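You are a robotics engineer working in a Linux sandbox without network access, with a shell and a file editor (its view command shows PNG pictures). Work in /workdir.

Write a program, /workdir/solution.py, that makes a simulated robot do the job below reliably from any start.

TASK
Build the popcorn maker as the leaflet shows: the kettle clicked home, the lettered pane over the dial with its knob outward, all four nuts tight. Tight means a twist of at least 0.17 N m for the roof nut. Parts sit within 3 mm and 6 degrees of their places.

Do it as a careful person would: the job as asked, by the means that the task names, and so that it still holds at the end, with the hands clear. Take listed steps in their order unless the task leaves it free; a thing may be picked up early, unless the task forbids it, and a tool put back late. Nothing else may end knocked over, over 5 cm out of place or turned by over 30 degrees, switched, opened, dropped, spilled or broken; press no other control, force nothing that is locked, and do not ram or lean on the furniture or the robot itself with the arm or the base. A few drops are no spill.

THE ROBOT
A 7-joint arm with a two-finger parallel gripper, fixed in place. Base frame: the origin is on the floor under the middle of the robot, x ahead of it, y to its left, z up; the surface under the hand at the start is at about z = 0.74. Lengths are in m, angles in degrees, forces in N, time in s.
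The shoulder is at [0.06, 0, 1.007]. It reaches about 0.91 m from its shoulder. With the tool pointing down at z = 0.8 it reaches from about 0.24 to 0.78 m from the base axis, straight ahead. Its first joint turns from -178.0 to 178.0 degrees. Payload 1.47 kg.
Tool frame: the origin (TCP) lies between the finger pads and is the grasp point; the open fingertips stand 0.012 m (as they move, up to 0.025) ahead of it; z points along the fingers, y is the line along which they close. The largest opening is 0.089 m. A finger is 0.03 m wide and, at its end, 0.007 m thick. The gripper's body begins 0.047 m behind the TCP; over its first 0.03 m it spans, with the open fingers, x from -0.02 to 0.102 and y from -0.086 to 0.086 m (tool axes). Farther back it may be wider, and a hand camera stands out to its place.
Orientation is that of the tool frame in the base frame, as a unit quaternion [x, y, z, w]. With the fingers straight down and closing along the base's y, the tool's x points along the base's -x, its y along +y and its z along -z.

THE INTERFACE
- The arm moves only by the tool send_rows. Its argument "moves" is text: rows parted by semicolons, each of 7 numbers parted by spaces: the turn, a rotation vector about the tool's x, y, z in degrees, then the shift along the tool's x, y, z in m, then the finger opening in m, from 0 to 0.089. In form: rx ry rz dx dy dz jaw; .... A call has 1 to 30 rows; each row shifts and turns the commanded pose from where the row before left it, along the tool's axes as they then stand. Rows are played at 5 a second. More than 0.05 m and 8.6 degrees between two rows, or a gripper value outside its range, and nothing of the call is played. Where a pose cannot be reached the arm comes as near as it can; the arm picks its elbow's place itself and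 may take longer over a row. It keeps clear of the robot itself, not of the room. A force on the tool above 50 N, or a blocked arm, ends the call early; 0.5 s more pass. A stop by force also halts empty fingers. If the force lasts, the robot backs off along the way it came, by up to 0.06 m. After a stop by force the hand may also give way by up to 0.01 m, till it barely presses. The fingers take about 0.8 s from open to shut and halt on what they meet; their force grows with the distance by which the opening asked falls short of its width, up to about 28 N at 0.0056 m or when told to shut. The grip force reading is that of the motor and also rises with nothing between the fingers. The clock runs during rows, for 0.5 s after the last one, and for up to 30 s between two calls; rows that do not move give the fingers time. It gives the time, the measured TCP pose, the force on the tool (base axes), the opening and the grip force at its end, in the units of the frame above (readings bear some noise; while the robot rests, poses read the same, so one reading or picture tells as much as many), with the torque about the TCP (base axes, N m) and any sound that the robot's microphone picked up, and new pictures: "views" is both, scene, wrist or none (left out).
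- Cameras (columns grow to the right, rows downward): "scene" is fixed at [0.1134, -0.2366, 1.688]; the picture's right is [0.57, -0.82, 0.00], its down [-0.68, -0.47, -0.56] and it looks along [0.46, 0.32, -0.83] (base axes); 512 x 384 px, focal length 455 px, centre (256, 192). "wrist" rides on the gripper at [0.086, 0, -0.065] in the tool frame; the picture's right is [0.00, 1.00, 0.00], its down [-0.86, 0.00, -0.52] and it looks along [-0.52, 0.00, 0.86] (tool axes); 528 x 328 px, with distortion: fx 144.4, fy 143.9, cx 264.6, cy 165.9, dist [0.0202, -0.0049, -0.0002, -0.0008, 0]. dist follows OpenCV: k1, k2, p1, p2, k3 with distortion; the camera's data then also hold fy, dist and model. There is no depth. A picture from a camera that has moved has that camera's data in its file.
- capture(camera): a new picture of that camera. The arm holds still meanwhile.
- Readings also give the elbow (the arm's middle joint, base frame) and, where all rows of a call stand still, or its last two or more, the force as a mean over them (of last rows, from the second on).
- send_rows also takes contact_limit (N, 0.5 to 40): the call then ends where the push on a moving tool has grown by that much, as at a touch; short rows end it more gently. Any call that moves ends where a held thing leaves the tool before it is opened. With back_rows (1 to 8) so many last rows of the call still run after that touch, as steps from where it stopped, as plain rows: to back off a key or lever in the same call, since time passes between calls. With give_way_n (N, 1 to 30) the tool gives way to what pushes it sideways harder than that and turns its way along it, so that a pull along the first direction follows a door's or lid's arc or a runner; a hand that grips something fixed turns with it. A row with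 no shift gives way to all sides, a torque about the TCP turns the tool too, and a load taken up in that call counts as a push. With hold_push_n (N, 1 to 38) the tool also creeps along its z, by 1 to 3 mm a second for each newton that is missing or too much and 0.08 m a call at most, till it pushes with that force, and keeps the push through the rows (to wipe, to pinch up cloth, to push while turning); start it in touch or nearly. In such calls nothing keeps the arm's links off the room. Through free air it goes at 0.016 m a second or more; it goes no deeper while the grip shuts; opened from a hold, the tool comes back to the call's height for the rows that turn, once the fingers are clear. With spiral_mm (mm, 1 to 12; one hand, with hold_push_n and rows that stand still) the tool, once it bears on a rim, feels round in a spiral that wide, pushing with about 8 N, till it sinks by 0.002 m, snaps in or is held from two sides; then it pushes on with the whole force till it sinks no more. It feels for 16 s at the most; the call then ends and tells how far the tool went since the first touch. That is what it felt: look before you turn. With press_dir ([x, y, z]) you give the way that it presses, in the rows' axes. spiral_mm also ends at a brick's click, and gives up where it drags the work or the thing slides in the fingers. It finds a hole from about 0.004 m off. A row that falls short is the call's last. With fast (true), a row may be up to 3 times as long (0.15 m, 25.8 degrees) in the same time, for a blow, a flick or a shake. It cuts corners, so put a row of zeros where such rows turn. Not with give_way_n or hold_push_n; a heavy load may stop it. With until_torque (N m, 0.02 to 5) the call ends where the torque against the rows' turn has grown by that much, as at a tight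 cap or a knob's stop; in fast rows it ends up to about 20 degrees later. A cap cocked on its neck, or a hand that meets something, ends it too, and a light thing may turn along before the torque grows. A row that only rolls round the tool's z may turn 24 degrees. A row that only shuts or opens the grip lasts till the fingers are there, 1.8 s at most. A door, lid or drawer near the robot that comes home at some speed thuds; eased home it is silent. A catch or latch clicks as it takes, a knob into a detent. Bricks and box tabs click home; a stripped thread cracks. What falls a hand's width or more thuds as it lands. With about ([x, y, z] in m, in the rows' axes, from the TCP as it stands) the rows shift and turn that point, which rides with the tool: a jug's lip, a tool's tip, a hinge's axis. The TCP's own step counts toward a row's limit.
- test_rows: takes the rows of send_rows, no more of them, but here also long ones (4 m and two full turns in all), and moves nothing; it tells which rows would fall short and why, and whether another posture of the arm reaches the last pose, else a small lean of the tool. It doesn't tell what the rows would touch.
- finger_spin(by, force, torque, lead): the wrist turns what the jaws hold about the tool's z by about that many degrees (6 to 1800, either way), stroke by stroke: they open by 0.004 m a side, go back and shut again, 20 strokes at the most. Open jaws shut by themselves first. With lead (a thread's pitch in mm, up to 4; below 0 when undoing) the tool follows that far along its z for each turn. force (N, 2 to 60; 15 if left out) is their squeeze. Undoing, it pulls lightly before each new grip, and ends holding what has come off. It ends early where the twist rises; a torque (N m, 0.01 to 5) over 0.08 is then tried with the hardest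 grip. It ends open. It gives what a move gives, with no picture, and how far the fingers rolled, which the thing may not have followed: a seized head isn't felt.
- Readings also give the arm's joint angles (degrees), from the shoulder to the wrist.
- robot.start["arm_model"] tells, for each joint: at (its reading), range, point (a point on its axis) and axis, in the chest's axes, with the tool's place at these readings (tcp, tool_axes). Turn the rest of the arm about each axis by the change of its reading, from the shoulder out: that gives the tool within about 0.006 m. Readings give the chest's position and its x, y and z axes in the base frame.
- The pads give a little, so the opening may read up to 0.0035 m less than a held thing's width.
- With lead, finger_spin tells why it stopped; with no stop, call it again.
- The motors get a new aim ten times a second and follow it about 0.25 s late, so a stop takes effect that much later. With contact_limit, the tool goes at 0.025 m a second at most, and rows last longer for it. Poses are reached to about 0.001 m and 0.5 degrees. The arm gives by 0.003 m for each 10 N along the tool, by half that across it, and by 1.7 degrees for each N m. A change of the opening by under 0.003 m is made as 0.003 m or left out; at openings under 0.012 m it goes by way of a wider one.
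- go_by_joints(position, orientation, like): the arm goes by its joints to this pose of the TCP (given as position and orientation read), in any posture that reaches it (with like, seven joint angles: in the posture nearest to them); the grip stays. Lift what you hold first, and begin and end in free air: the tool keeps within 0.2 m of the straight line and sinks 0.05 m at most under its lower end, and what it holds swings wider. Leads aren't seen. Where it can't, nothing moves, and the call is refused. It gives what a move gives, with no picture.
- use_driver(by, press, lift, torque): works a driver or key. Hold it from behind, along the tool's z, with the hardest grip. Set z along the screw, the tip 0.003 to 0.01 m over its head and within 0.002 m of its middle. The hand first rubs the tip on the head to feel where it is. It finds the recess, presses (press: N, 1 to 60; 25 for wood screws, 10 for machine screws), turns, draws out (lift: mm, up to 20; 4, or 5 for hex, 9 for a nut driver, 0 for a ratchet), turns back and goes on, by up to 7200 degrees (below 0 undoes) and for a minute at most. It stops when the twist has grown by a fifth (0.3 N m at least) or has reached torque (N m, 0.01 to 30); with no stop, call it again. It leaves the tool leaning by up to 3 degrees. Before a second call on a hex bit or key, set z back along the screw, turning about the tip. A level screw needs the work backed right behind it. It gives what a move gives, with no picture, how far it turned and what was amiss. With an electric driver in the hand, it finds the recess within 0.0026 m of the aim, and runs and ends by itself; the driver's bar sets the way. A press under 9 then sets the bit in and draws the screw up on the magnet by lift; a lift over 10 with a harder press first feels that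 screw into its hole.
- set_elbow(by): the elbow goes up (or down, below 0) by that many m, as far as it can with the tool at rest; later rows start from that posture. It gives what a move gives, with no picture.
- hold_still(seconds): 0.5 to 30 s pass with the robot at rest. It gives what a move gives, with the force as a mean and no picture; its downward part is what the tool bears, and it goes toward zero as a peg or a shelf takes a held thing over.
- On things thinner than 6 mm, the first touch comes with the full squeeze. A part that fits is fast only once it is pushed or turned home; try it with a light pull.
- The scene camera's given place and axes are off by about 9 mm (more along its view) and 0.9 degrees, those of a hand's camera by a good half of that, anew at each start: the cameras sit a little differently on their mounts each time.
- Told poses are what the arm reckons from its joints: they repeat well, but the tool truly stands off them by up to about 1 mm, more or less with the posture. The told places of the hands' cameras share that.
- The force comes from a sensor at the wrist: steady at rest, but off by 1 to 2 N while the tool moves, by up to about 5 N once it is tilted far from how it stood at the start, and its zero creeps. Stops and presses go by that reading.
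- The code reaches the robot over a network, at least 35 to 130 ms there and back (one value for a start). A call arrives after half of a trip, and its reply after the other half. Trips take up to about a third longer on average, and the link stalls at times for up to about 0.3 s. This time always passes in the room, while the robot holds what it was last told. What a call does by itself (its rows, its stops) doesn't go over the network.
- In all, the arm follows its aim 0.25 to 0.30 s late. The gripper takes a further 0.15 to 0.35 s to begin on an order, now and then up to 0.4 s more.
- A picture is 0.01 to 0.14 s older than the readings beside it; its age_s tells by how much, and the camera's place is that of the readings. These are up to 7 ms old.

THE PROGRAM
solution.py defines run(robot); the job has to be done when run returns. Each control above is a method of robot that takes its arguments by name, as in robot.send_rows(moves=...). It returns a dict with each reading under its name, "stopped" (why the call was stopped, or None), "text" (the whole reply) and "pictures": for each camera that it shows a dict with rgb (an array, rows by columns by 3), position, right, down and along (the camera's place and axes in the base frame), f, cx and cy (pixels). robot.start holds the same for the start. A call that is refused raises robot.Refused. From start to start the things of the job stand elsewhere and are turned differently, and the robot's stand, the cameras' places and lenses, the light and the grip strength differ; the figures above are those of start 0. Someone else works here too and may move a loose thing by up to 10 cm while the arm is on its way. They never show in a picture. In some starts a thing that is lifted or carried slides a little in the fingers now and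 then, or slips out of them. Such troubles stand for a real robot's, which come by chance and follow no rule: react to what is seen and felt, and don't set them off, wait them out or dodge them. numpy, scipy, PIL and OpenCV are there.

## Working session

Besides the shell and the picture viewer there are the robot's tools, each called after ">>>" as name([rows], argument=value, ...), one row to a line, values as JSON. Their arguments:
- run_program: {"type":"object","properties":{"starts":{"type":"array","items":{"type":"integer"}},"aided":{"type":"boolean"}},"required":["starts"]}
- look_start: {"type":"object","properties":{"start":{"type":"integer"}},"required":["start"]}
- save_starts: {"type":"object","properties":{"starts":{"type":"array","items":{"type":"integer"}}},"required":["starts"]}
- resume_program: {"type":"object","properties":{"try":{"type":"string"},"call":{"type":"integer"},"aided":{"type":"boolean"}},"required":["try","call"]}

Start 0 reads:
time: 0.0
position: [0.2357, 0.276, 1.0458]
orientation: [0.0, 1.0, 0.0, 0.0]
ft_force: [0.0, 0.0, 0.0]
ft_torque: [0.0, 0.0, 0.0]
finger_gap: 0.0887
gripper_force: 0.2
joint angles: [57.9, -29.8, -0.3, 131.7, -0.2, 78.0, -122.3]
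elbow: [0.0069, -0.085, 1.2871]
chest position: [0.0001, -0.0, 1.007]
chest axes: [[1.0, 0.0004, 0.0], [-0.0004, 1.0, 0.0], [0.0, 0.0, 1.0]]
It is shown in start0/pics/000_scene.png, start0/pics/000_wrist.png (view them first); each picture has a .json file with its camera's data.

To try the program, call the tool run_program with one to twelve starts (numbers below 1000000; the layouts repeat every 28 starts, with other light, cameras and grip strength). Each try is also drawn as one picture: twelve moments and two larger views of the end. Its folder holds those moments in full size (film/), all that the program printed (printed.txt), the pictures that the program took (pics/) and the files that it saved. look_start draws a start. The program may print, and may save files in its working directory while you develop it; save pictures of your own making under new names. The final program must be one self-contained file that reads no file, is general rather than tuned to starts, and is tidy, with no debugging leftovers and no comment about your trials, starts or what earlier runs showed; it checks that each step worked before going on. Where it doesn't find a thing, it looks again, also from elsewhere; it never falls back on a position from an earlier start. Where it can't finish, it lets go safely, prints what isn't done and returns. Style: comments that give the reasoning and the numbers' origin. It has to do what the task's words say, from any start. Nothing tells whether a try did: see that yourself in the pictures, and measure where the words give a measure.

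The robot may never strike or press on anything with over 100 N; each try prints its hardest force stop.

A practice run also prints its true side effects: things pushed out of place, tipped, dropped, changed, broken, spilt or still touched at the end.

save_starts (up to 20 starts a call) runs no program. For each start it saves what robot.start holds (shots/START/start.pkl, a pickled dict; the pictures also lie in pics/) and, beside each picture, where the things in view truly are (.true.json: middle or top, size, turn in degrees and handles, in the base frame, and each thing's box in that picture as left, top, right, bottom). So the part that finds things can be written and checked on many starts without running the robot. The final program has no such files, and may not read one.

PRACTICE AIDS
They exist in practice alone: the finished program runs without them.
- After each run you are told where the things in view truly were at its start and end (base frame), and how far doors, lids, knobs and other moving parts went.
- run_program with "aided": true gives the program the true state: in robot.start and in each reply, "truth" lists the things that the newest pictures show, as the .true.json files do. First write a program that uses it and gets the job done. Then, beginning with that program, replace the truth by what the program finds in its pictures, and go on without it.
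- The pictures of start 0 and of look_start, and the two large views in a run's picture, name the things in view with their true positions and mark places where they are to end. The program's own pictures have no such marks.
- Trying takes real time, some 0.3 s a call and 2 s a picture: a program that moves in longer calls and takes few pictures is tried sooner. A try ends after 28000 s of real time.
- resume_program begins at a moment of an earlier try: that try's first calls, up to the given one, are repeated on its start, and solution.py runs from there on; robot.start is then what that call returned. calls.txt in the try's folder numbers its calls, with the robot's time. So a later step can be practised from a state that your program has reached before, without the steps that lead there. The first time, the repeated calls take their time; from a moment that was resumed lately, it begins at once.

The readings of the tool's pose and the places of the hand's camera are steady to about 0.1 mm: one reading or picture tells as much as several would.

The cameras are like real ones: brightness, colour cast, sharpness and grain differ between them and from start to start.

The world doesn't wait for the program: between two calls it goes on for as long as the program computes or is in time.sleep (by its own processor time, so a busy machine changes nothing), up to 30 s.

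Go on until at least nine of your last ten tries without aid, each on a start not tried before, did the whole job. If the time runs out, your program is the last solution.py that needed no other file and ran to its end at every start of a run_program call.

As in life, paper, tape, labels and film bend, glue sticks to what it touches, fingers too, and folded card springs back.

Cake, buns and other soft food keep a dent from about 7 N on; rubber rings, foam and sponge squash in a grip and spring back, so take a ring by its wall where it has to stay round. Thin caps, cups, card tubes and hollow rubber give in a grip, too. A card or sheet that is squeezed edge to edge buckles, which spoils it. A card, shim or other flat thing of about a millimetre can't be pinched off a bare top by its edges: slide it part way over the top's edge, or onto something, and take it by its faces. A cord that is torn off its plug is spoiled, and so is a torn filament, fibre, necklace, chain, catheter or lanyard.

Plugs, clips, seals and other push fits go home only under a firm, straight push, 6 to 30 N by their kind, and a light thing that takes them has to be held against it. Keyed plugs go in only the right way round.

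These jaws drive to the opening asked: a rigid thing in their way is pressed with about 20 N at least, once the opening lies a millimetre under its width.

```bash
cd /workdir; ls -laR . | head -50; cat start0/pics/*.json; nproc; free -g; python3 --version; pip list 2>/dev/null
```

```text
.:
total 16
drwxr-xr-x  4 agent agent 4096 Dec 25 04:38 .
drwxr-xr-x 22 root  root  4096 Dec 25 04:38 ..
drwxr-xr-x  2 agent agent 4096 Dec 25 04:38 pics
drwxr-xr-x  3 agent agent 4096 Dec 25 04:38 start0

./pics:
total 8
drwxr-xr-x 2 agent agent 4096 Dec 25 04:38 .
drwxr-xr-x 4 agent agent 4096 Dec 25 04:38 ..

./start0:
total 12
drwxr-xr-x 3 agent agent 4096 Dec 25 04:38 .
drwxr-xr-x 4 agent agent 4096 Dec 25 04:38 ..
drwxr-xr-x 2 agent agent 4096 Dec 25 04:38 pics

./start0/pics:
total 568
drwxr-xr-x 2 agent agent   4096 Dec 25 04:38 .
drwxr-xr-x 3 agent agent   4096 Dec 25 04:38 ..
-rw-r--r-- 1 agent agent    198 Jan  1  1970 000_scene.json
-rw-r--r-- 1 agent agent 324401 Jan  1  1970 000_scene.png
-rw-r--r-- 1 agent agent    276 Jan  1  1970 000_wrist.json
-rw-r--r-- 1 agent agent 237449 Jan  1  1970 000_wrist.png
{"position": [0.1134, -0.2366, 1.688], "right": [0.5721, -0.8202, 0.0], "down": [-0.6786, -0.4734, -0.5616], "along": [0.4606, 0.3213, -0.8274], "f": 455.2, "cx": 256.0, "cy": 192.0, "age_s": 0.028}{"position": [0.1481, 0.2761, 1.1103], "right": [-0.0003, 1.0, 0.0009], "down": [0.8557, -0.0002, 0.5174], "along": [0.5174, 0.0009, -0.8557], "f": 144.4, "cx": 264.6, "cy": 165.9, "fy": 143.9, "dist": [0.0202, -0.0049, -0.0002, -0.0008, 0], "model": "radial", "age_s": 0.036}2
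               total        used        free      shared  buff/cache   available
Mem:               3           0           3           0           0           3
Swap:              0           0           0
Python 3.13.15
```

View /workdir/start0/pics/000_scene.png

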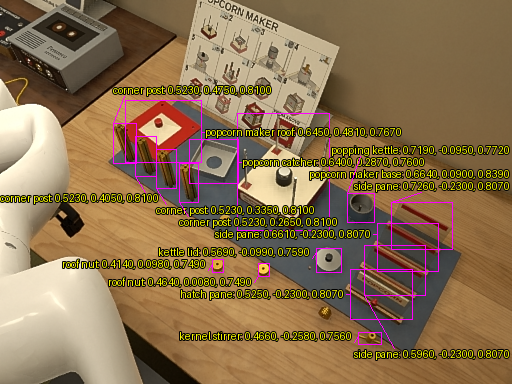

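View /workdir/start0/pics/000_wrist.png

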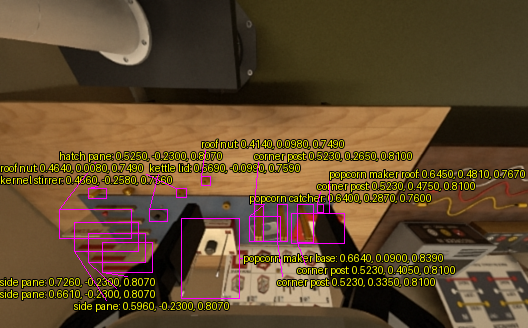

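>>> save_starts(starts=[0,1,2,3,4,5,6,7,8,9,10,11,12,13,14,15,16,17,18,19])

```text
shots/0: start.pkl, pics/000_scene.true.json, pics/000_wrist.true.json
shots/1: start.pkl, pics/000_scene.true.json, pics/000_wrist.true.json
shots/2: start.pkl, pics/000_scene.true.json, pics/000_wrist.true.json
shots/3: start.pkl, pics/000_scene.true.json, pics/000_wrist.true.json
shots/4: start.pkl, pics/000_scene.true.json, pics/000_wrist.true.json
shots/5: start.pkl, pics/000_scene.true.json, pics/000_wrist.true.json
shots/6: start.pkl, pics/000_scene.true.json, pics/000_wrist.true.json
shots/7: start.pkl, pics/000_scene.true.json, pics/000_wrist.true.json
shots/8: start.pkl, pics/000_scene.true.json, pics/000_wrist.true.json
shots/9: start.pkl, pics/000_scene.true.json, pics/000_wrist.true.json
shots/10: start.pkl, pics/000_scene.true.json, pics/000_wrist.true.json
shots/11: start.pkl, pics/000_scene.true.json, pics/000_wrist.true.json
shots/12: start.pkl, pics/000_scene.true.json, pics/000_wrist.true.json
shots/13: start.pkl, pics/000_scene.true.json, pics/000_wrist.true.json
shots/14: start.pkl, pics/000_scene.true.json, pics/000_wrist.true.json
shots/15: start.pkl, pics/000_scene.true.json, pics/000_wrist.true.json
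shots/16: start.pkl, pics/000_scene.true.json, pics/000_wrist.true.json
shots/17: start.pkl, pics/000_scene.true.json, pics/000_wrist.true.json
shots/18: start.pkl, pics/000_scene.true.json, pics/000_wrist.true.json
shots/19: start.pkl, pics/000_scene.true.json, pics/000_wrist.true.json
```

>>> look_start(start=1)

```text
time: 0.0
position: [0.4262, 0.022, 1.0197]
orientation: [0.0, 1.0, 0.0, 0.0]
ft_force: [0.0, 0.0, 0.0]
ft_torque: [0.0, 0.0, 0.0]
finger_gap: 0.0888
gripper_force: 0.1
joint angles: [79.5, -48.1, -55.1, 126.7, -37.7, 86.8, -141.6]
elbow: [0.0659, -0.2029, 1.2251]
chest position: [0.0, -0.0, 1.007]
chest axes: [[1.0, 0.0004, 0.0], [-0.0004, 1.0, 0.0], [0.0, 0.0, 1.0]]
pictures: runs/002_start1/pics/000_scene.png, runs/002_start1/pics/000_wrist.png
```

```bash
cd /workdir; cat shots/0/pics/000_scene.true.json; echo; ls shots/0 shots/0/pics; python3 -c "
import pickle
d=pickle.load(open('shots/0/start.pkl','rb'))
for k,v in d.items():
    if k!='pictures': print(k,':',v)
print({k:{a:(b if a!='rgb' else b.shape) for a,b in v.items()} for k,v in d['pictures'].items()})
"; python3 -c "
import cv2,scipy,numpy,PIL;print(cv2.__version__,scipy.__version__,numpy.__version__,PIL.__version__)"; python3 -c "import numba"; python3 -c "import matplotlib"; which gcc
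```

```text
{"time_s": 0.0, "things": [{"name": "popcorn maker base", "centre": [0.664, 0.09, 0.839], "size": [0.164, 0.172, 0.183], "yaw": -90.0, "tilt": 0, "foot_top_z": [0.748, 0.931], "box": [237, 113, 329, 230]}, {"name": "popcorn catcher", "centre": [0.64, 0.287, 0.76], "size": [0.1, 0.1, 0.024], "yaw": -75.0, "tilt": 0, "foot_top_z": [0.748, 0.772], "box": [189, 139, 238, 183]}, {"name": "kernel stirrer", "centre": [0.466, -0.258, 0.756], "size": [0.045, 0.014, 0.032], "yaw": 106.0, "tilt": 0, "foot_top_z": [0.74, 0.772], "box": [358, 332, 381, 344]}, {"name": "kettle lid", "centre": [0.569, -0.099, 0.759], "size": [0.058, 0.058, 0.023], "yaw": 148.0, "tilt": 0, "foot_top_z": [0.748, 0.771], "box": [316, 248, 341, 272]}, {"name": "corner post", "centre": [0.523, 0.475, 0.81], "size": [0.02, 0.02, 0.124], "yaw": -90.0, "tilt": 0, "foot_top_z": [0.748, 0.872], "box": [113, 123, 136, 163]}, {"name": "corner post", "centre": [0.523, 0.405, 0.81], "size": [0.02, 0.02, 0.124], "yaw": -90.0, "tilt": 0, "foot_top_z": [0.748, 0.872], "box": [135, 136, 156, 176]}, {"name": "corner post", "centre": [0.523, 0.335, 0.81], "size": [0.02, 0.02, 0.124], "yaw": -90.0, "tilt": 0, "foot_top_z": [0.748, 0.872], "box": [156, 149, 176, 188]}, {"name": "corner post", "centre": [0.523, 0.265, 0.81], "size": [0.02, 0.02, 0.124], "yaw": -90.0, "tilt": 0, "foot_top_z": [0.748, 0.872], "box": [179, 163, 198, 202]}, {"name": "side pane", "centre": [0.726, -0.23, 0.807], "size": [0.117, 0.003, 0.119], "yaw": -90.0, "tilt": 2, "foot_top_z": [0.748, 0.867], "box": [391, 202, 452, 249]}, {"name": "side pane", "centre": [0.661, -0.23, 0.807], "size": [0.117, 0.003, 0.119], "yaw": -90.0, "tilt": 2, "foot_top_z": [0.748, 0.867], "box": [377, 223, 438, 271]}, {"name": "side pane", "centre": [0.596,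 -0.23, 0.807], "size": [0.117, 0.003, 0.119], "yaw": -90.0, "tilt": 2, "foot_top_z": [0.748, 0.867], "box": [364, 245, 425, 295]}, {"name": "hatch pane", "centre": [0.525, -0.23, 0.807], "size": [0.117, 0.015, 0.119], "yaw": -90.0, "tilt": 2, "foot_top_z": [0.747, 0.867], "box": [350, 269, 412, 319]}, {"name": "popcorn maker roof", "centre": [0.645, 0.481, 0.767], "size": [0.164, 0.164, 0.038], "yaw": -6.0, "tilt": 0, "foot_top_z": [0.748, 0.786], "box": [125, 100, 201, 162]}, {"name": "popping kettle", "centre": [0.719, -0.095, 0.772], "size": [0.056, 0.056, 0.048], "yaw": -147.0, "tilt": 0, "foot_top_z": [0.748, 0.796], "box": [347, 193, 374, 222]}, {"name": "roof nut", "centre": [0.414, 0.098, 0.749], "size": [0.025, 0.025, 0.018], "yaw": -110.0, "tilt": 0, "foot_top_z": [0.74, 0.758], "box": [212, 259, 223, 272]}, {"name": "roof nut", "centre": [0.464, 0.008, 0.749], "size": [0.025, 0.025, 0.018], "yaw": -177.0, "tilt": 0, "foot_top_z": [0.74, 0.758], "box": [258, 263, 269, 276]}]}
shots/0:
pics
start.pkl

shots/0/pics:
000_scene.json
000_scene.png
000_scene.true.json
000_wrist.json
000_wrist.png
000_wrist.true.json
stopped : None
text : time: 0.0
position: [0.2357, 0.276, 1.0458]
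orientation: [0.0, 1.0, 0.0, 0.0]
ft_force: [0.0, 0.0, 0.0]
ft_torque: [0.0, 0.0, 0.0]
finger_gap: 0.0887
gripper_force: 0.2
joint angles: [57.9, -29.8, -0.3, 131.7, -0.2, 78.0, -122.3]
elbow: [0.0069, -0.085, 1.2871]
chest position: [0.0001, -0.0, 1.007]
chest axes: [[1.0, 0.0004, 0.0], [-0.0004, 1.0, 0.0], [0.0, 0.0, 1.0]]
time : 0.0
position : [0.2357, 0.276, 1.0458]
orientation : [0.0, 1.0, 0.0, 0.0]
ft_force : [0.0, 0.0, 0.0]
ft_torque : [0.0, 0.0, 0.0]
finger_gap : 0.0887
gripper_force : 0.2
joint angles : [57.9, -29.8, -0.3, 131.7, -0.2, 78.0, -122.3]
elbow : [0.0069, -0.085, 1.2871]
chest position : [0.0001, -0.0, 1.007]
chest axes : [[1.0, 0.0004, 0.0], [-0.0004, 1.0, 0.0], [0.0, 0.0, 1.0]]
arm_model : {'at': [57.87, -29.76, -0.27, 131.69, -0.15, 78.03, -122.32], 'range': [[-175.0, 175.0], [-116.0, 118.0], [-175.0, 175.0], [-3.0, 181.0], [-175.0, 175.0], [-95.0, 178.0], [-175.0, 175.0]], 'point': [[0.06, 0.0, 0.0], [0.06, 0.0, 0.0], [-0.0173, -0.1232, 0.2544], [0.0071, -0.0847, 0.2804], [0.1951, 0.2119, 0.2854], [0.1951, 0.2119, 0.2854], [0.2358, 0.2761, 0.1885]], 'axis': [[0.0, 0.0, 1.0], [-0.8469, 0.5318, 0.0], [-0.264, -0.4204, 0.8681], [-0.8447, 0.5353, 0.0024], [0.5233, 0.8267, -0.2068], [-0.845, 0.5348, -0.0003], [0.0006, 0.0005, -1.0]], 'slides': [False, False, False, False, False, False, False], 'tcp': [0.2359, 0.2762, 0.0387], 'tool_axes': [[-1.0, 0.0002, -0.0006], [0.0002, 1.0, 0.0005], [0.0006, 0.0005, -1.0]]}
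{'scene': {'position': array([ 0.1134, -0.2366,  1.688 ]), 'right': array([ 0.5721, -0.8202,  0.    ]), 'down': array([-0.6786, -0.4734, -0.5616]), 'along': array([ 0.4606,  0.3213, -0.8274]), 'f': 455.2, 'cx': 256.0, 'cy': 192.0, 'age_s': 0.028, 'rgb': (384, 512, 3)}, 'wrist': {'position': array([0.1481, 0.2761, 1.1103]), 'right': array([-3.e-04,  1.e+00,  9.e-04]), 'down': array([ 8.557e-01, -2.000e-04,  5.174e-01]), 'along': array([ 0.5174,  0.0009, -0.8557]), 'f': 144.4, 'cx': 264.6, 'cy': 165.9, 'fy': 143.9, 'dist': array([ 0.0202, -0.0049, -0.0002, -0.0008,  0.    ]), 'model': 'radial', 'age_s': 0.036, 'rgb': (328, 528, 3)}}
4.12.0 1.16.1 2.3.5 12.3.0Traceback (most recent call last):
  File "<string>", line 1, in <module>
    import numba
ModuleNotFoundError: No module named 'numba'
Traceback (most recent call last):
  File "<string>", line 1, in <module>
    import matplotlib
ModuleNotFoundError: No module named 'matplotlib'
which: no gcc in (/usr/local/sbin:/usr/local/bin:/usr/sbin:/usr/bin:/sbin:/bin)
```

View /workdir/runs/002_start1/pics/000_scene.png

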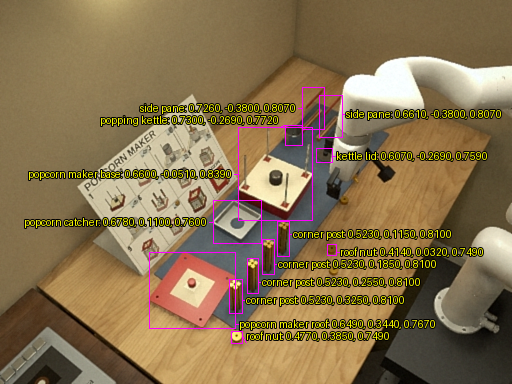

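View /workdir/runs/002_start1/pics/000_wrist.png

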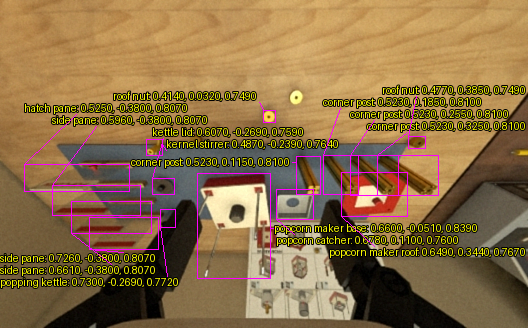

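```bash
cd /workdir; mkdir -p tmp; python3 -c "
import cv2,numpy as np
im=cv2.imread('shots/0/pics/000_scene.png')
cv2.imwrite('tmp/a.png',cv2.resize(im[0:360,90:480],None,fx=3.5,fy=3.5,interpolation=cv2.INTER_CUBIC))
ims=[cv2.imread(f'shots/{i}/pics/000_scene.png') for i in range(20)]
print([i.shape for i in ims])
for k in range(2):
    rows=[np.hstack(ims[k*9+r*3:k*9+r*3+3]) for r in range(3)]
    cv2.imwrite(f'tmp/m{k}.png',np.vstack(rows))
"
python3 -c "
import json,pickle
for i in range(20):
    d=pickle.load(open(f'shots/{i}/start.pkl','rb'))
    print('---',i,d['position'],d['pictures']['scene']['position'],d['pictures']['scene']['f'],d['pictures']['wrist']['f'],d['chest position'])
    seen=set()
    for c in ['scene','wrist']:
        for t in json.load(open(f'shots/{i}/pics/000_{c}.true.json'))['things']:
            k=(t['name'],tuple(t['centre']))
            if k in seen: continue
            seen.add(k)
            if i<6: print('  ',t['name'],t['centre'],t['size'],t['yaw'],t['tilt'],t['foot_top_z'], {a:b for a,b in t.items() if a not in ('name','centre','size','yaw','tilt','foot_top_z','box')})
"
```

```text
[(384, 512, 3), (384, 512, 3), (384, 512, 3), (384, 512, 3), (384, 512, 3), (384, 512, 3), (384, 512, 3), (384, 512, 3), (384, 512, 3), (384, 512, 3), (384, 512, 3), (384, 512, 3), (384, 512, 3), (384, 512, 3), (384, 512, 3), (384, 512, 3), (384, 512, 3), (384, 512, 3), (384, 512, 3), (384, 512, 3)]
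--- 0 [0.2357, 0.276, 1.0458] [ 0.1134 -0.2366  1.688 ] 455.2 144.4 [0.0001, -0.0, 1.007]
   popcorn maker base [0.664, 0.09, 0.839] [0.164, 0.172, 0.183] -90.0 0 [0.748, 0.931] {}
   popcorn catcher [0.64, 0.287, 0.76] [0.1, 0.1, 0.024] -75.0 0 [0.748, 0.772] {}
   kernel stirrer [0.466, -0.258, 0.756] [0.045, 0.014, 0.032] 106.0 0 [0.74, 0.772] {}
   kettle lid [0.569, -0.099, 0.759] [0.058, 0.058, 0.023] 148.0 0 [0.748, 0.771] {}
   corner post [0.523, 0.475, 0.81] [0.02, 0.02, 0.124] -90.0 0 [0.748, 0.872] {}
   corner post [0.523, 0.405, 0.81] [0.02, 0.02, 0.124] -90.0 0 [0.748, 0.872] {}
   corner post [0.523, 0.335, 0.81] [0.02, 0.02, 0.124] -90.0 0 [0.748, 0.872] {}
   corner post [0.523, 0.265, 0.81] [0.02, 0.02, 0.124] -90.0 0 [0.748, 0.872] {}
   side pane [0.726, -0.23, 0.807] [0.117, 0.003, 0.119] -90.0 2 [0.748, 0.867] {}
   side pane [0.661, -0.23, 0.807] [0.117, 0.003, 0.119] -90.0 2 [0.748, 0.867] {}
   side pane [0.596, -0.23, 0.807] [0.117, 0.003, 0.119] -90.0 2 [0.748, 0.867] {}
   hatch pane [0.525, -0.23, 0.807] [0.117, 0.015, 0.119] -90.0 2 [0.747, 0.867] {}
   popcorn maker roof [0.645, 0.481, 0.767] [0.164, 0.164, 0.038] -6.0 0 [0.748, 0.786] {}
   popping kettle [0.719, -0.095, 0.772] [0.056, 0.056, 0.048] -147.0 0 [0.748, 0.796] {}
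   roof nut [0.414, 0.098, 0.749] [0.025, 0.025, 0.018] -110.0 0 [0.74, 0.758] {}
   roof nut [0.464, 0.008, 0.749] [0.025, 0.025, 0.018] -177.0 0 [0.74, 0.758] {}
--- 1 [0.4262, 0.022, 1.0197] [0.1535 0.7638 1.8887] 491.3 144.4 [0.0, -0.0, 1.007]
   popcorn maker base [0.66, -0.051, 0.839] [0.164, 0.172, 0.183] 95.0 0 [0.748, 0.931] {}
   popcorn catcher [0.678, 0.11, 0.76] [0.1, 0.1, 0.024] -90.0 0 [0.748, 0.772] {}
   kernel stirrer [0.487, -0.239, 0.764] [0.045, 0.014, 0.032] 150.0 0 [0.748, 0.78] {}
   kettle lid [0.607, -0.269, 0.759] [0.058, 0.058, 0.023] -61.0 0 [0.748, 0.771] {}
   corner post [0.523, 0.325, 0.81] [0.02, 0.02, 0.124] -90.0 0 [0.748, 0.872] {}
   corner post [0.523, 0.255, 0.81] [0.02, 0.02, 0.124] -90.0 0 [0.748, 0.872] {}
   corner post [0.523, 0.185, 0.81] [0.02, 0.02, 0.124] -90.0 0 [0.748, 0.872] {}
   corner post [0.523, 0.115, 0.81] [0.02, 0.02, 0.124] -90.0 0 [0.748, 0.872] {}
   side pane [0.726, -0.38, 0.807] [0.117, 0.003, 0.119] -90.0 2 [0.748, 0.867] {}
   side pane [0.661, -0.38, 0.807] [0.117, 0.003, 0.119] -90.0 2 [0.748, 0.867] {}
   side pane [0.596, -0.38, 0.807] [0.117, 0.003, 0.119] -90.0 2 [0.748, 0.867] {}
   hatch pane [0.525, -0.38, 0.807] [0.117, 0.015, 0.119] -90.0 2 [0.747, 0.867] {}
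   popcorn maker roof [0.649, 0.344, 0.767] [0.164, 0.164, 0.038] 97.0 0 [0.748, 0.786] {}
   popping kettle [0.73, -0.269, 0.772] [0.056, 0.056, 0.048] 31.0 0 [0.748, 0.796] {}
   roof nut [0.477, 0.385, 0.749] [0.025, 0.025, 0.018] -71.0 0 [0.74, 0.758] {}
   roof nut [0.414, 0.032, 0.749] [0.025, 0.025, 0.018] -113.0 0 [0.74, 0.758] {}
--- 2 [0.4651, 0.2621, 1.0236] [ 0.0805 -0.5067  1.5658] 480.1 144.4 [0.0, 0.0002, 1.007]
   popcorn maker base [0.664, -0.06, 0.839] [0.164, 0.172, 0.183] -90.0 0 [0.748, 0.931] {}
   popcorn catcher [0.635, 0.104, 0.76] [0.1, 0.1, 0.024] -76.0 0 [0.748, 0.772] {}
   kernel stirrer [0.414, -0.145, 0.756] [0.045, 0.014, 0.032] -92.0 0 [0.74, 0.772] {}
   kettle lid [0.56, -0.243, 0.759] [0.058, 0.058, 0.023] 16.0 0 [0.748, 0.771] {}
   corner post [0.523, 0.325, 0.81] [0.02, 0.02, 0.124] -90.0 0 [0.748, 0.872] {}
   corner post [0.523, 0.255, 0.81] [0.02, 0.02, 0.124] -90.0 0 [0.748, 0.872] {}
   corner post [0.523, 0.185, 0.81] [0.02, 0.02, 0.124] -90.0 0 [0.748, 0.872] {}
   corner post [0.523, 0.115, 0.81] [0.02, 0.02, 0.124] -90.0 0 [0.748, 0.872] {}
   side pane [0.726, -0.38, 0.807] [0.117, 0.003, 0.119] -90.0 2 [0.748, 0.867] {}
   side pane [0.661, -0.38, 0.807] [0.117, 0.003, 0.119] -90.0 2 [0.748, 0.867] {}
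   side pane [0.596, -0.38, 0.807] [0.117, 0.003, 0.119] -90.0 2 [0.748, 0.867] {}
   hatch pane [0.525, -0.38, 0.807] [0.117, 0.015, 0.119] -90.0 2 [0.747, 0.867] {}
   popcorn maker roof [0.663, 0.31, 0.767] [0.164, 0.164, 0.038] -103.0 0 [0.748, 0.786] {}
   popping kettle [0.728, -0.213, 0.772] [0.056, 0.056, 0.048] 158.0 0 [0.748, 0.796] {}
   roof nut [0.468, -0.16, 0.749] [0.025, 0.025, 0.018] -46.0 0 [0.74, 0.758] {}
   roof nut [0.405, -0.07, 0.749] [0.025, 0.025, 0.018] -68.0 0 [0.74, 0.758] {}
--- 3 [0.423, 0.2843, 1.073] [ 0.0877 -0.4017  1.564 ] 480.6 144.4 [-0.0001, -0.0002, 1.007]
   popcorn maker base [0.664, 0.04, 0.839] [0.164, 0.172, 0.183] -90.0 0 [0.748, 0.931] {}
   popcorn catcher [0.707, 0.206, 0.76] [0.1, 0.1, 0.024] 171.0 0 [0.748, 0.772] {}
   kernel stirrer [0.511, 0.062, 0.764] [0.045, 0.014, 0.032] 162.0 0 [0.748, 0.78] {}
   kettle lid [0.61, -0.173, 0.759] [0.058, 0.058, 0.023] 2.0 0 [0.748, 0.771] {}
   corner post [0.523, 0.425, 0.81] [0.02, 0.02, 0.124] -90.0 0 [0.748, 0.872] {}
   corner post [0.523, 0.355, 0.81] [0.02, 0.02, 0.124] -90.0 0 [0.748, 0.872] {}
   corner post [0.523, 0.285, 0.81] [0.02, 0.02, 0.124] -90.0 0 [0.748, 0.872] {}
   corner post [0.523, 0.215, 0.81] [0.02, 0.02, 0.124] -90.0 0 [0.748, 0.872] {}
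   side pane [0.726, -0.28, 0.807] [0.117, 0.003, 0.119] -90.0 2 [0.748, 0.867] {}
   side pane [0.661, -0.28, 0.807] [0.117, 0.003, 0.119] -90.0 2 [0.748, 0.867] {}
   side pane [0.596, -0.28, 0.807] [0.117, 0.003, 0.119] -90.0 2 [0.748, 0.867] {}
   hatch pane [0.525, -0.28, 0.807] [0.117, 0.015, 0.119] -90.0 2 [0.747, 0.867] {}
   popcorn maker roof [0.668, 0.403, 0.767] [0.164, 0.164, 0.038] -74.0 0 [0.748, 0.786] {}
   popping kettle [0.755, -0.15, 0.772] [0.056, 0.056, 0.048] 25.0 0 [0.748, 0.796] {}
   roof nut [0.463, -0.079, 0.752] [0.025, 0.025, 0.018] 90.0 90 [0.734, 0.77] {}
   roof nut [0.36, 0.238, 0.749] [0.025, 0.025, 0.018] -148.0 0 [0.74, 0.758] {}
--- 4 [0.4591, 0.0545, 1.0251] [0.2028 0.6637 1.5557] 401.7 144.4 [0.0, -0.0001, 1.0071]
   popcorn maker base [0.664, 0.04, 0.839] [0.164, 0.172, 0.183] -90.0 0 [0.748, 0.931] {}
   popcorn catcher [0.678, 0.21, 0.76] [0.1, 0.1, 0.024] -90.0 0 [0.748, 0.772] {}
   kernel stirrer [0.429, 0.034, 0.756] [0.045, 0.014, 0.032] 175.0 0 [0.74, 0.772] {}
   kettle lid [0.544, -0.129, 0.761] [0.058, 0.058, 0.023] -162.0 3 [0.747, 0.774] {}
   corner post [0.523, 0.425, 0.81] [0.02, 0.02, 0.124] -90.0 0 [0.748, 0.872] {}
   corner post [0.523, 0.355, 0.81] [0.02, 0.02, 0.124] -90.0 0 [0.748, 0.872] {}
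   corner post [0.523, 0.285, 0.81] [0.02, 0.02, 0.124] -90.0 0 [0.748, 0.872] {}
   corner post [0.523, 0.215, 0.81] [0.02, 0.02, 0.124] -90.0 0 [0.748, 0.872] {}
   side pane [0.731, -0.28, 0.807] [0.117, 0.003, 0.119] -90.0 2 [0.748, 0.867] {}
   side pane [0.666, -0.28, 0.807] [0.117, 0.003, 0.119] -90.0 2 [0.748, 0.867] {}
   side pane [0.601, -0.28, 0.807] [0.117, 0.003, 0.119] -90.0 2 [0.748, 0.867] {}
   hatch pane [0.525, -0.28, 0.807] [0.117, 0.015, 0.119] -90.0 3 [0.747, 0.867] {}
   popcorn maker roof [0.668, 0.375, 0.767] [0.164, 0.164, 0.038] -90.0 0 [0.748, 0.786] {}
   popping kettle [0.747, -0.101, 0.772] [0.056, 0.056, 0.048] -70.0 0 [0.748, 0.796] {}
   roof nut [0.428, -0.071, 0.749] [0.025, 0.025, 0.018] 23.0 0 [0.74, 0.758] {}
   roof nut [0.431, 0.204, 0.749] [0.025, 0.025, 0.018] 88.0 0 [0.74, 0.758] {}
--- 5 [0.4339, 0.2, 1.0479] [ 0.199  -0.3861  1.6483] 474.7 144.4 [-0.0, -0.0001, 1.007]
   popcorn maker base [0.644, 0.042, 0.839] [0.164, 0.172, 0.183] -90.0 0 [0.748, 0.931] {}
   popcorn catcher [0.591, 0.199, 0.76] [0.1, 0.1, 0.024] -99.0 0 [0.748, 0.772] {}
   kernel stirrer [0.408, 0.131, 0.756] [0.045, 0.014, 0.032] -65.0 0 [0.74, 0.772] {}
   kettle lid [0.544, -0.093, 0.759] [0.058, 0.058, 0.023] 76.0 0 [0.748, 0.771] {}
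   corner post [0.501, 0.426, 0.81] [0.02, 0.02, 0.124] -90.0 0 [0.748, 0.872] {}
   corner post [0.501, 0.356, 0.81] [0.02, 0.02, 0.124] -90.0 0 [0.748, 0.872] {}
   corner post [0.502, 0.286, 0.81] [0.02, 0.02, 0.124] -90.0 0 [0.748, 0.872] {}
   corner post [0.502, 0.216, 0.81] [0.02, 0.02, 0.124] -90.0 0 [0.748, 0.872] {}
   side pane [0.707, -0.278, 0.807] [0.117, 0.003, 0.119] -90.0 2 [0.748, 0.867] {}
   side pane [0.642, -0.278, 0.807] [0.117, 0.003, 0.119] -90.0 2 [0.748, 0.867] {}
   side pane [0.577, -0.278, 0.807] [0.117, 0.003, 0.119] -90.0 2 [0.748, 0.867] {}
   hatch pane [0.505, -0.279, 0.807] [0.117, 0.015, 0.119] -90.0 2 [0.747, 0.867] {}
   popcorn maker roof [0.646, 0.377, 0.767] [0.164, 0.164, 0.038] -90.0 0 [0.748, 0.786] {}
   popping kettle [0.757, -0.133, 0.769] [0.056, 0.056, 0.048] 14.0 18 [0.736, 0.802] {}
   roof nut [0.504, 0.036, 0.757] [0.025, 0.025, 0.018] -13.0 0 [0.748, 0.766] {}
   roof nut [0.468, -0.066, 0.757] [0.025, 0.025, 0.018] -75.0 0 [0.748, 0.766] {}
--- 6 [0.3663, 0.1391, 1.1055] [0.3387 0.7168 1.3962] 422.7 144.4 [-0.0001, -0.0001, 1.007]
--- 7 [0.3684, 0.0824, 1.1136] [0.0246 0.737  1.4529] 468.5 144.4 [0.0001, 0.0, 1.007]
--- 8 [0.3883, -0.0529, 1.0869] [0.1641 0.6825 1.5009] 436.3 144.4 [0.0002, 0.0001, 1.0068]
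--- 9 [0.4278, 0.3143, 1.0596] [0.4148 0.7748 1.5451] 354.3 144.4 [-0.0001, 0.0001, 1.0069]
--- 10 [0.3455, -0.0953, 1.1083] [0.3436 0.8167 1.4157] 422.1 144.4 [-0.0, -0.0001, 1.007]
--- 11 [0.3864, -0.2547, 1.0758] [-0.186   1.3439  1.7272] 527.5 144.4 [0.0001, 0.0, 1.0069]
--- 12 [0.4194, 0.073, 1.0914] [0.2241 0.7765 1.4888] 415.2 144.4 [0.0001, -0.0, 1.007]
--- 13 [0.3729, 0.3517, 1.0785] [0.3585 0.7804 1.4694] 390.4 144.4 [0.0, 0.0, 1.007]
--- 14 [0.4251, 0.1721, 1.0432] [ 0.2507 -0.5337  1.6406] 440.1 144.4 [0.0002, 0.0, 1.0069]
--- 15 [0.402, 0.3513, 1.0866] [ 0.0028 -0.4413  1.4698] 464.6 144.4 [0.0, 0.0001, 1.007]
--- 16 [0.4217, 0.174, 1.0929] [0.0259 1.0308 1.7094] 527.5 144.4 [0.0002, -0.0, 1.0071]
--- 17 [0.3892, 0.0392, 1.0802] [0.038  0.9957 1.6527] 499.3 144.4 [0.0, 0.0, 1.0071]
--- 18 [0.3897, 0.032, 1.083] [0.0696 0.7913 1.4219] 454.5 144.4 [-0.0001, 0.0001, 1.007]
--- 19 [0.4421, 0.299, 1.0471] [ 0.0834 -0.4077  1.561 ] 492.2 144.4 [0.0001, 0.0, 1.0069]
```

View /workdir/tmp/a.png

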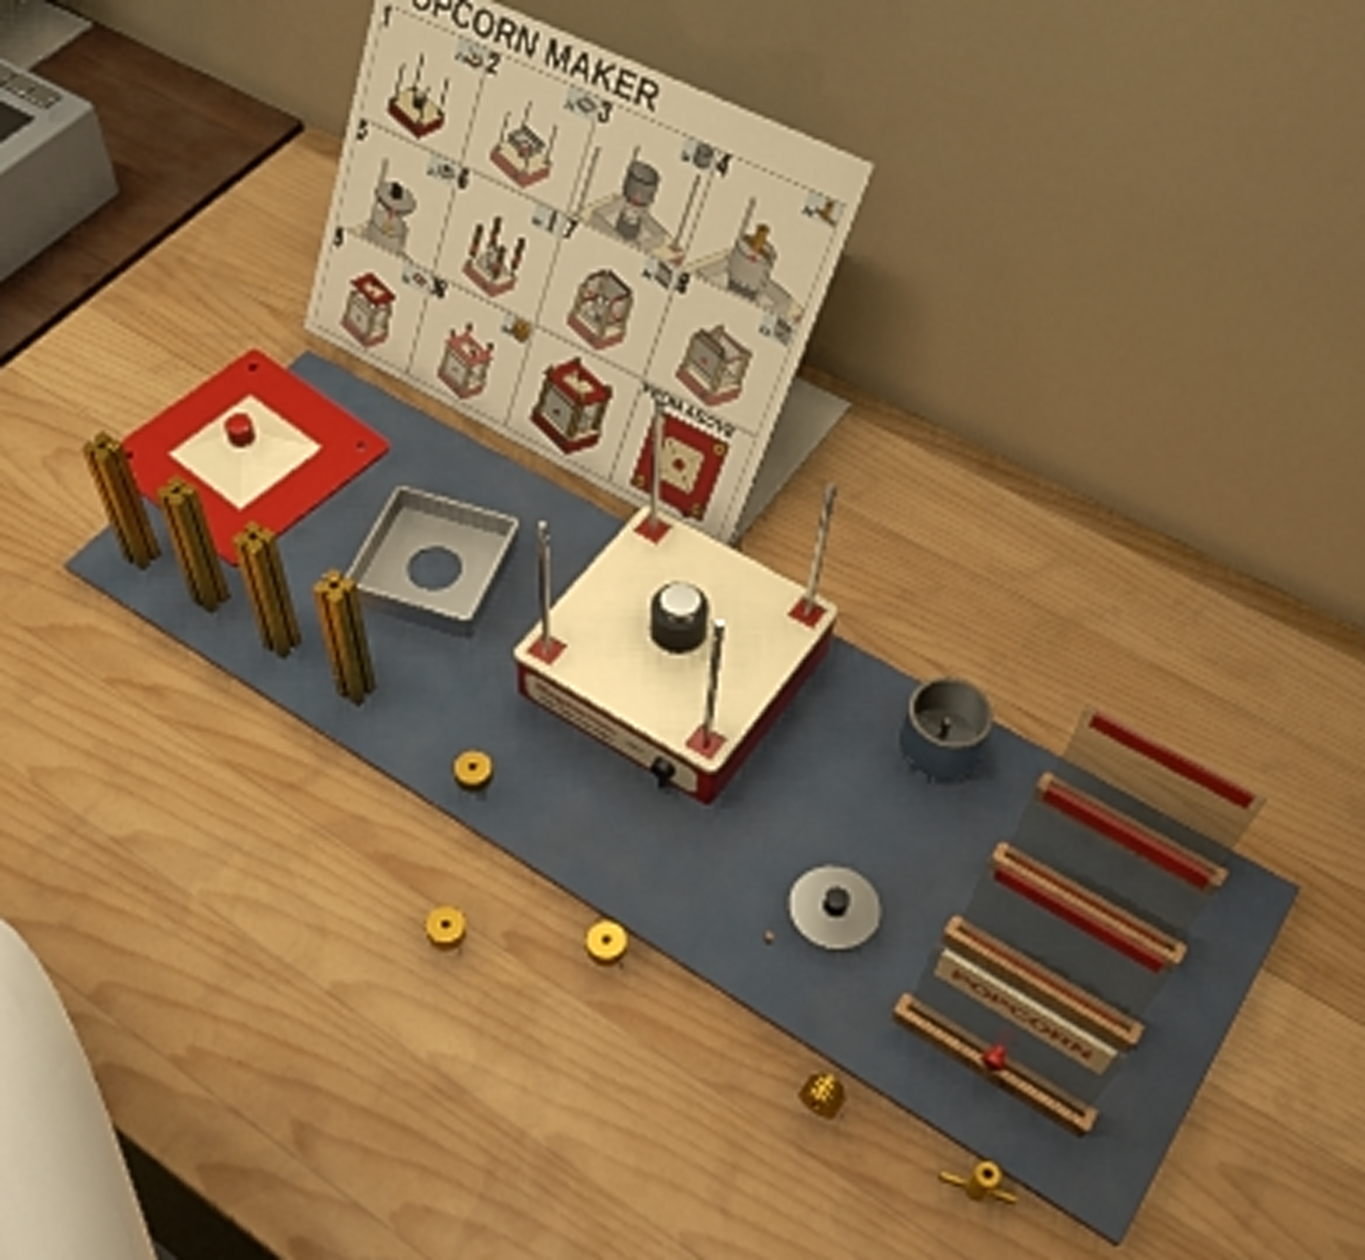

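View /workdir/tmp/m0.png

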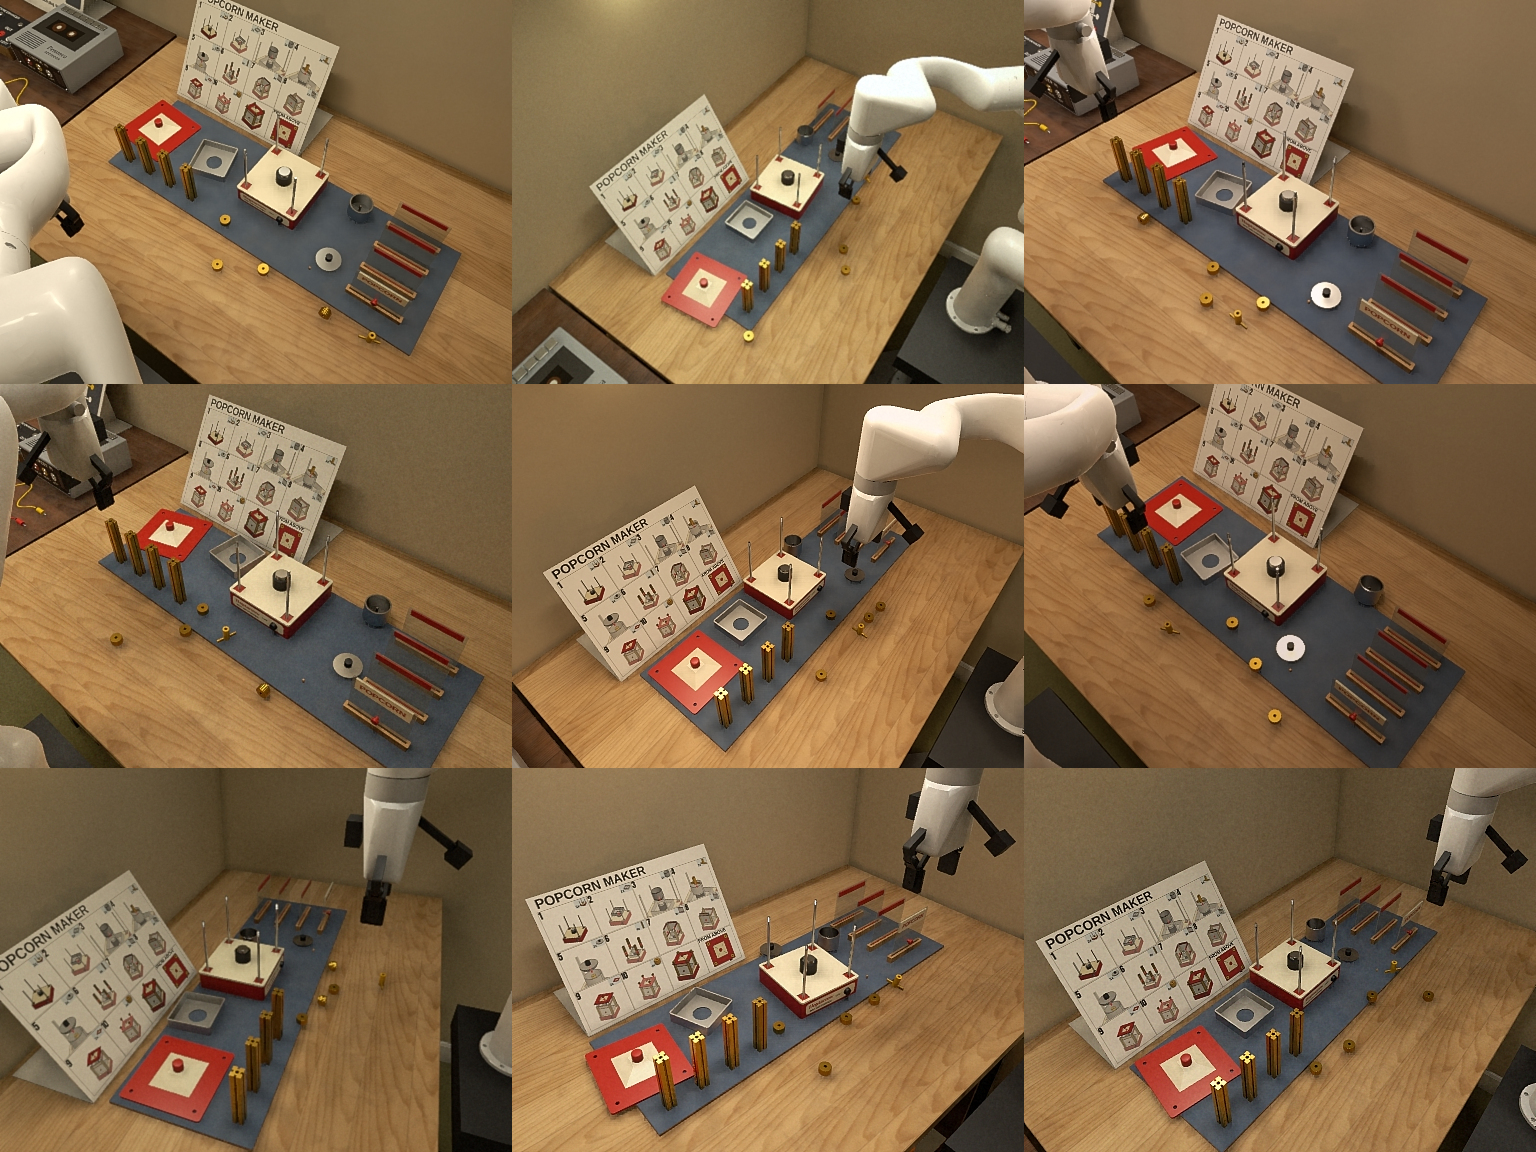

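>>> save_starts(starts=[20,21,22,23,24,25,26,27])

```text
shots/20: start.pkl, pics/000_scene.true.json, pics/000_wrist.true.json
shots/21: start.pkl, pics/000_scene.true.json, pics/000_wrist.true.json
shots/22: start.pkl, pics/000_scene.true.json, pics/000_wrist.true.json
shots/23: start.pkl, pics/000_scene.true.json, pics/000_wrist.true.json
shots/24: start.pkl, pics/000_scene.true.json, pics/000_wrist.true.json
shots/25: start.pkl, pics/000_scene.true.json, pics/000_wrist.true.json
shots/26: start.pkl, pics/000_scene.true.json, pics/000_wrist.true.json
shots/27: start.pkl, pics/000_scene.true.json, pics/000_wrist.true.json
```

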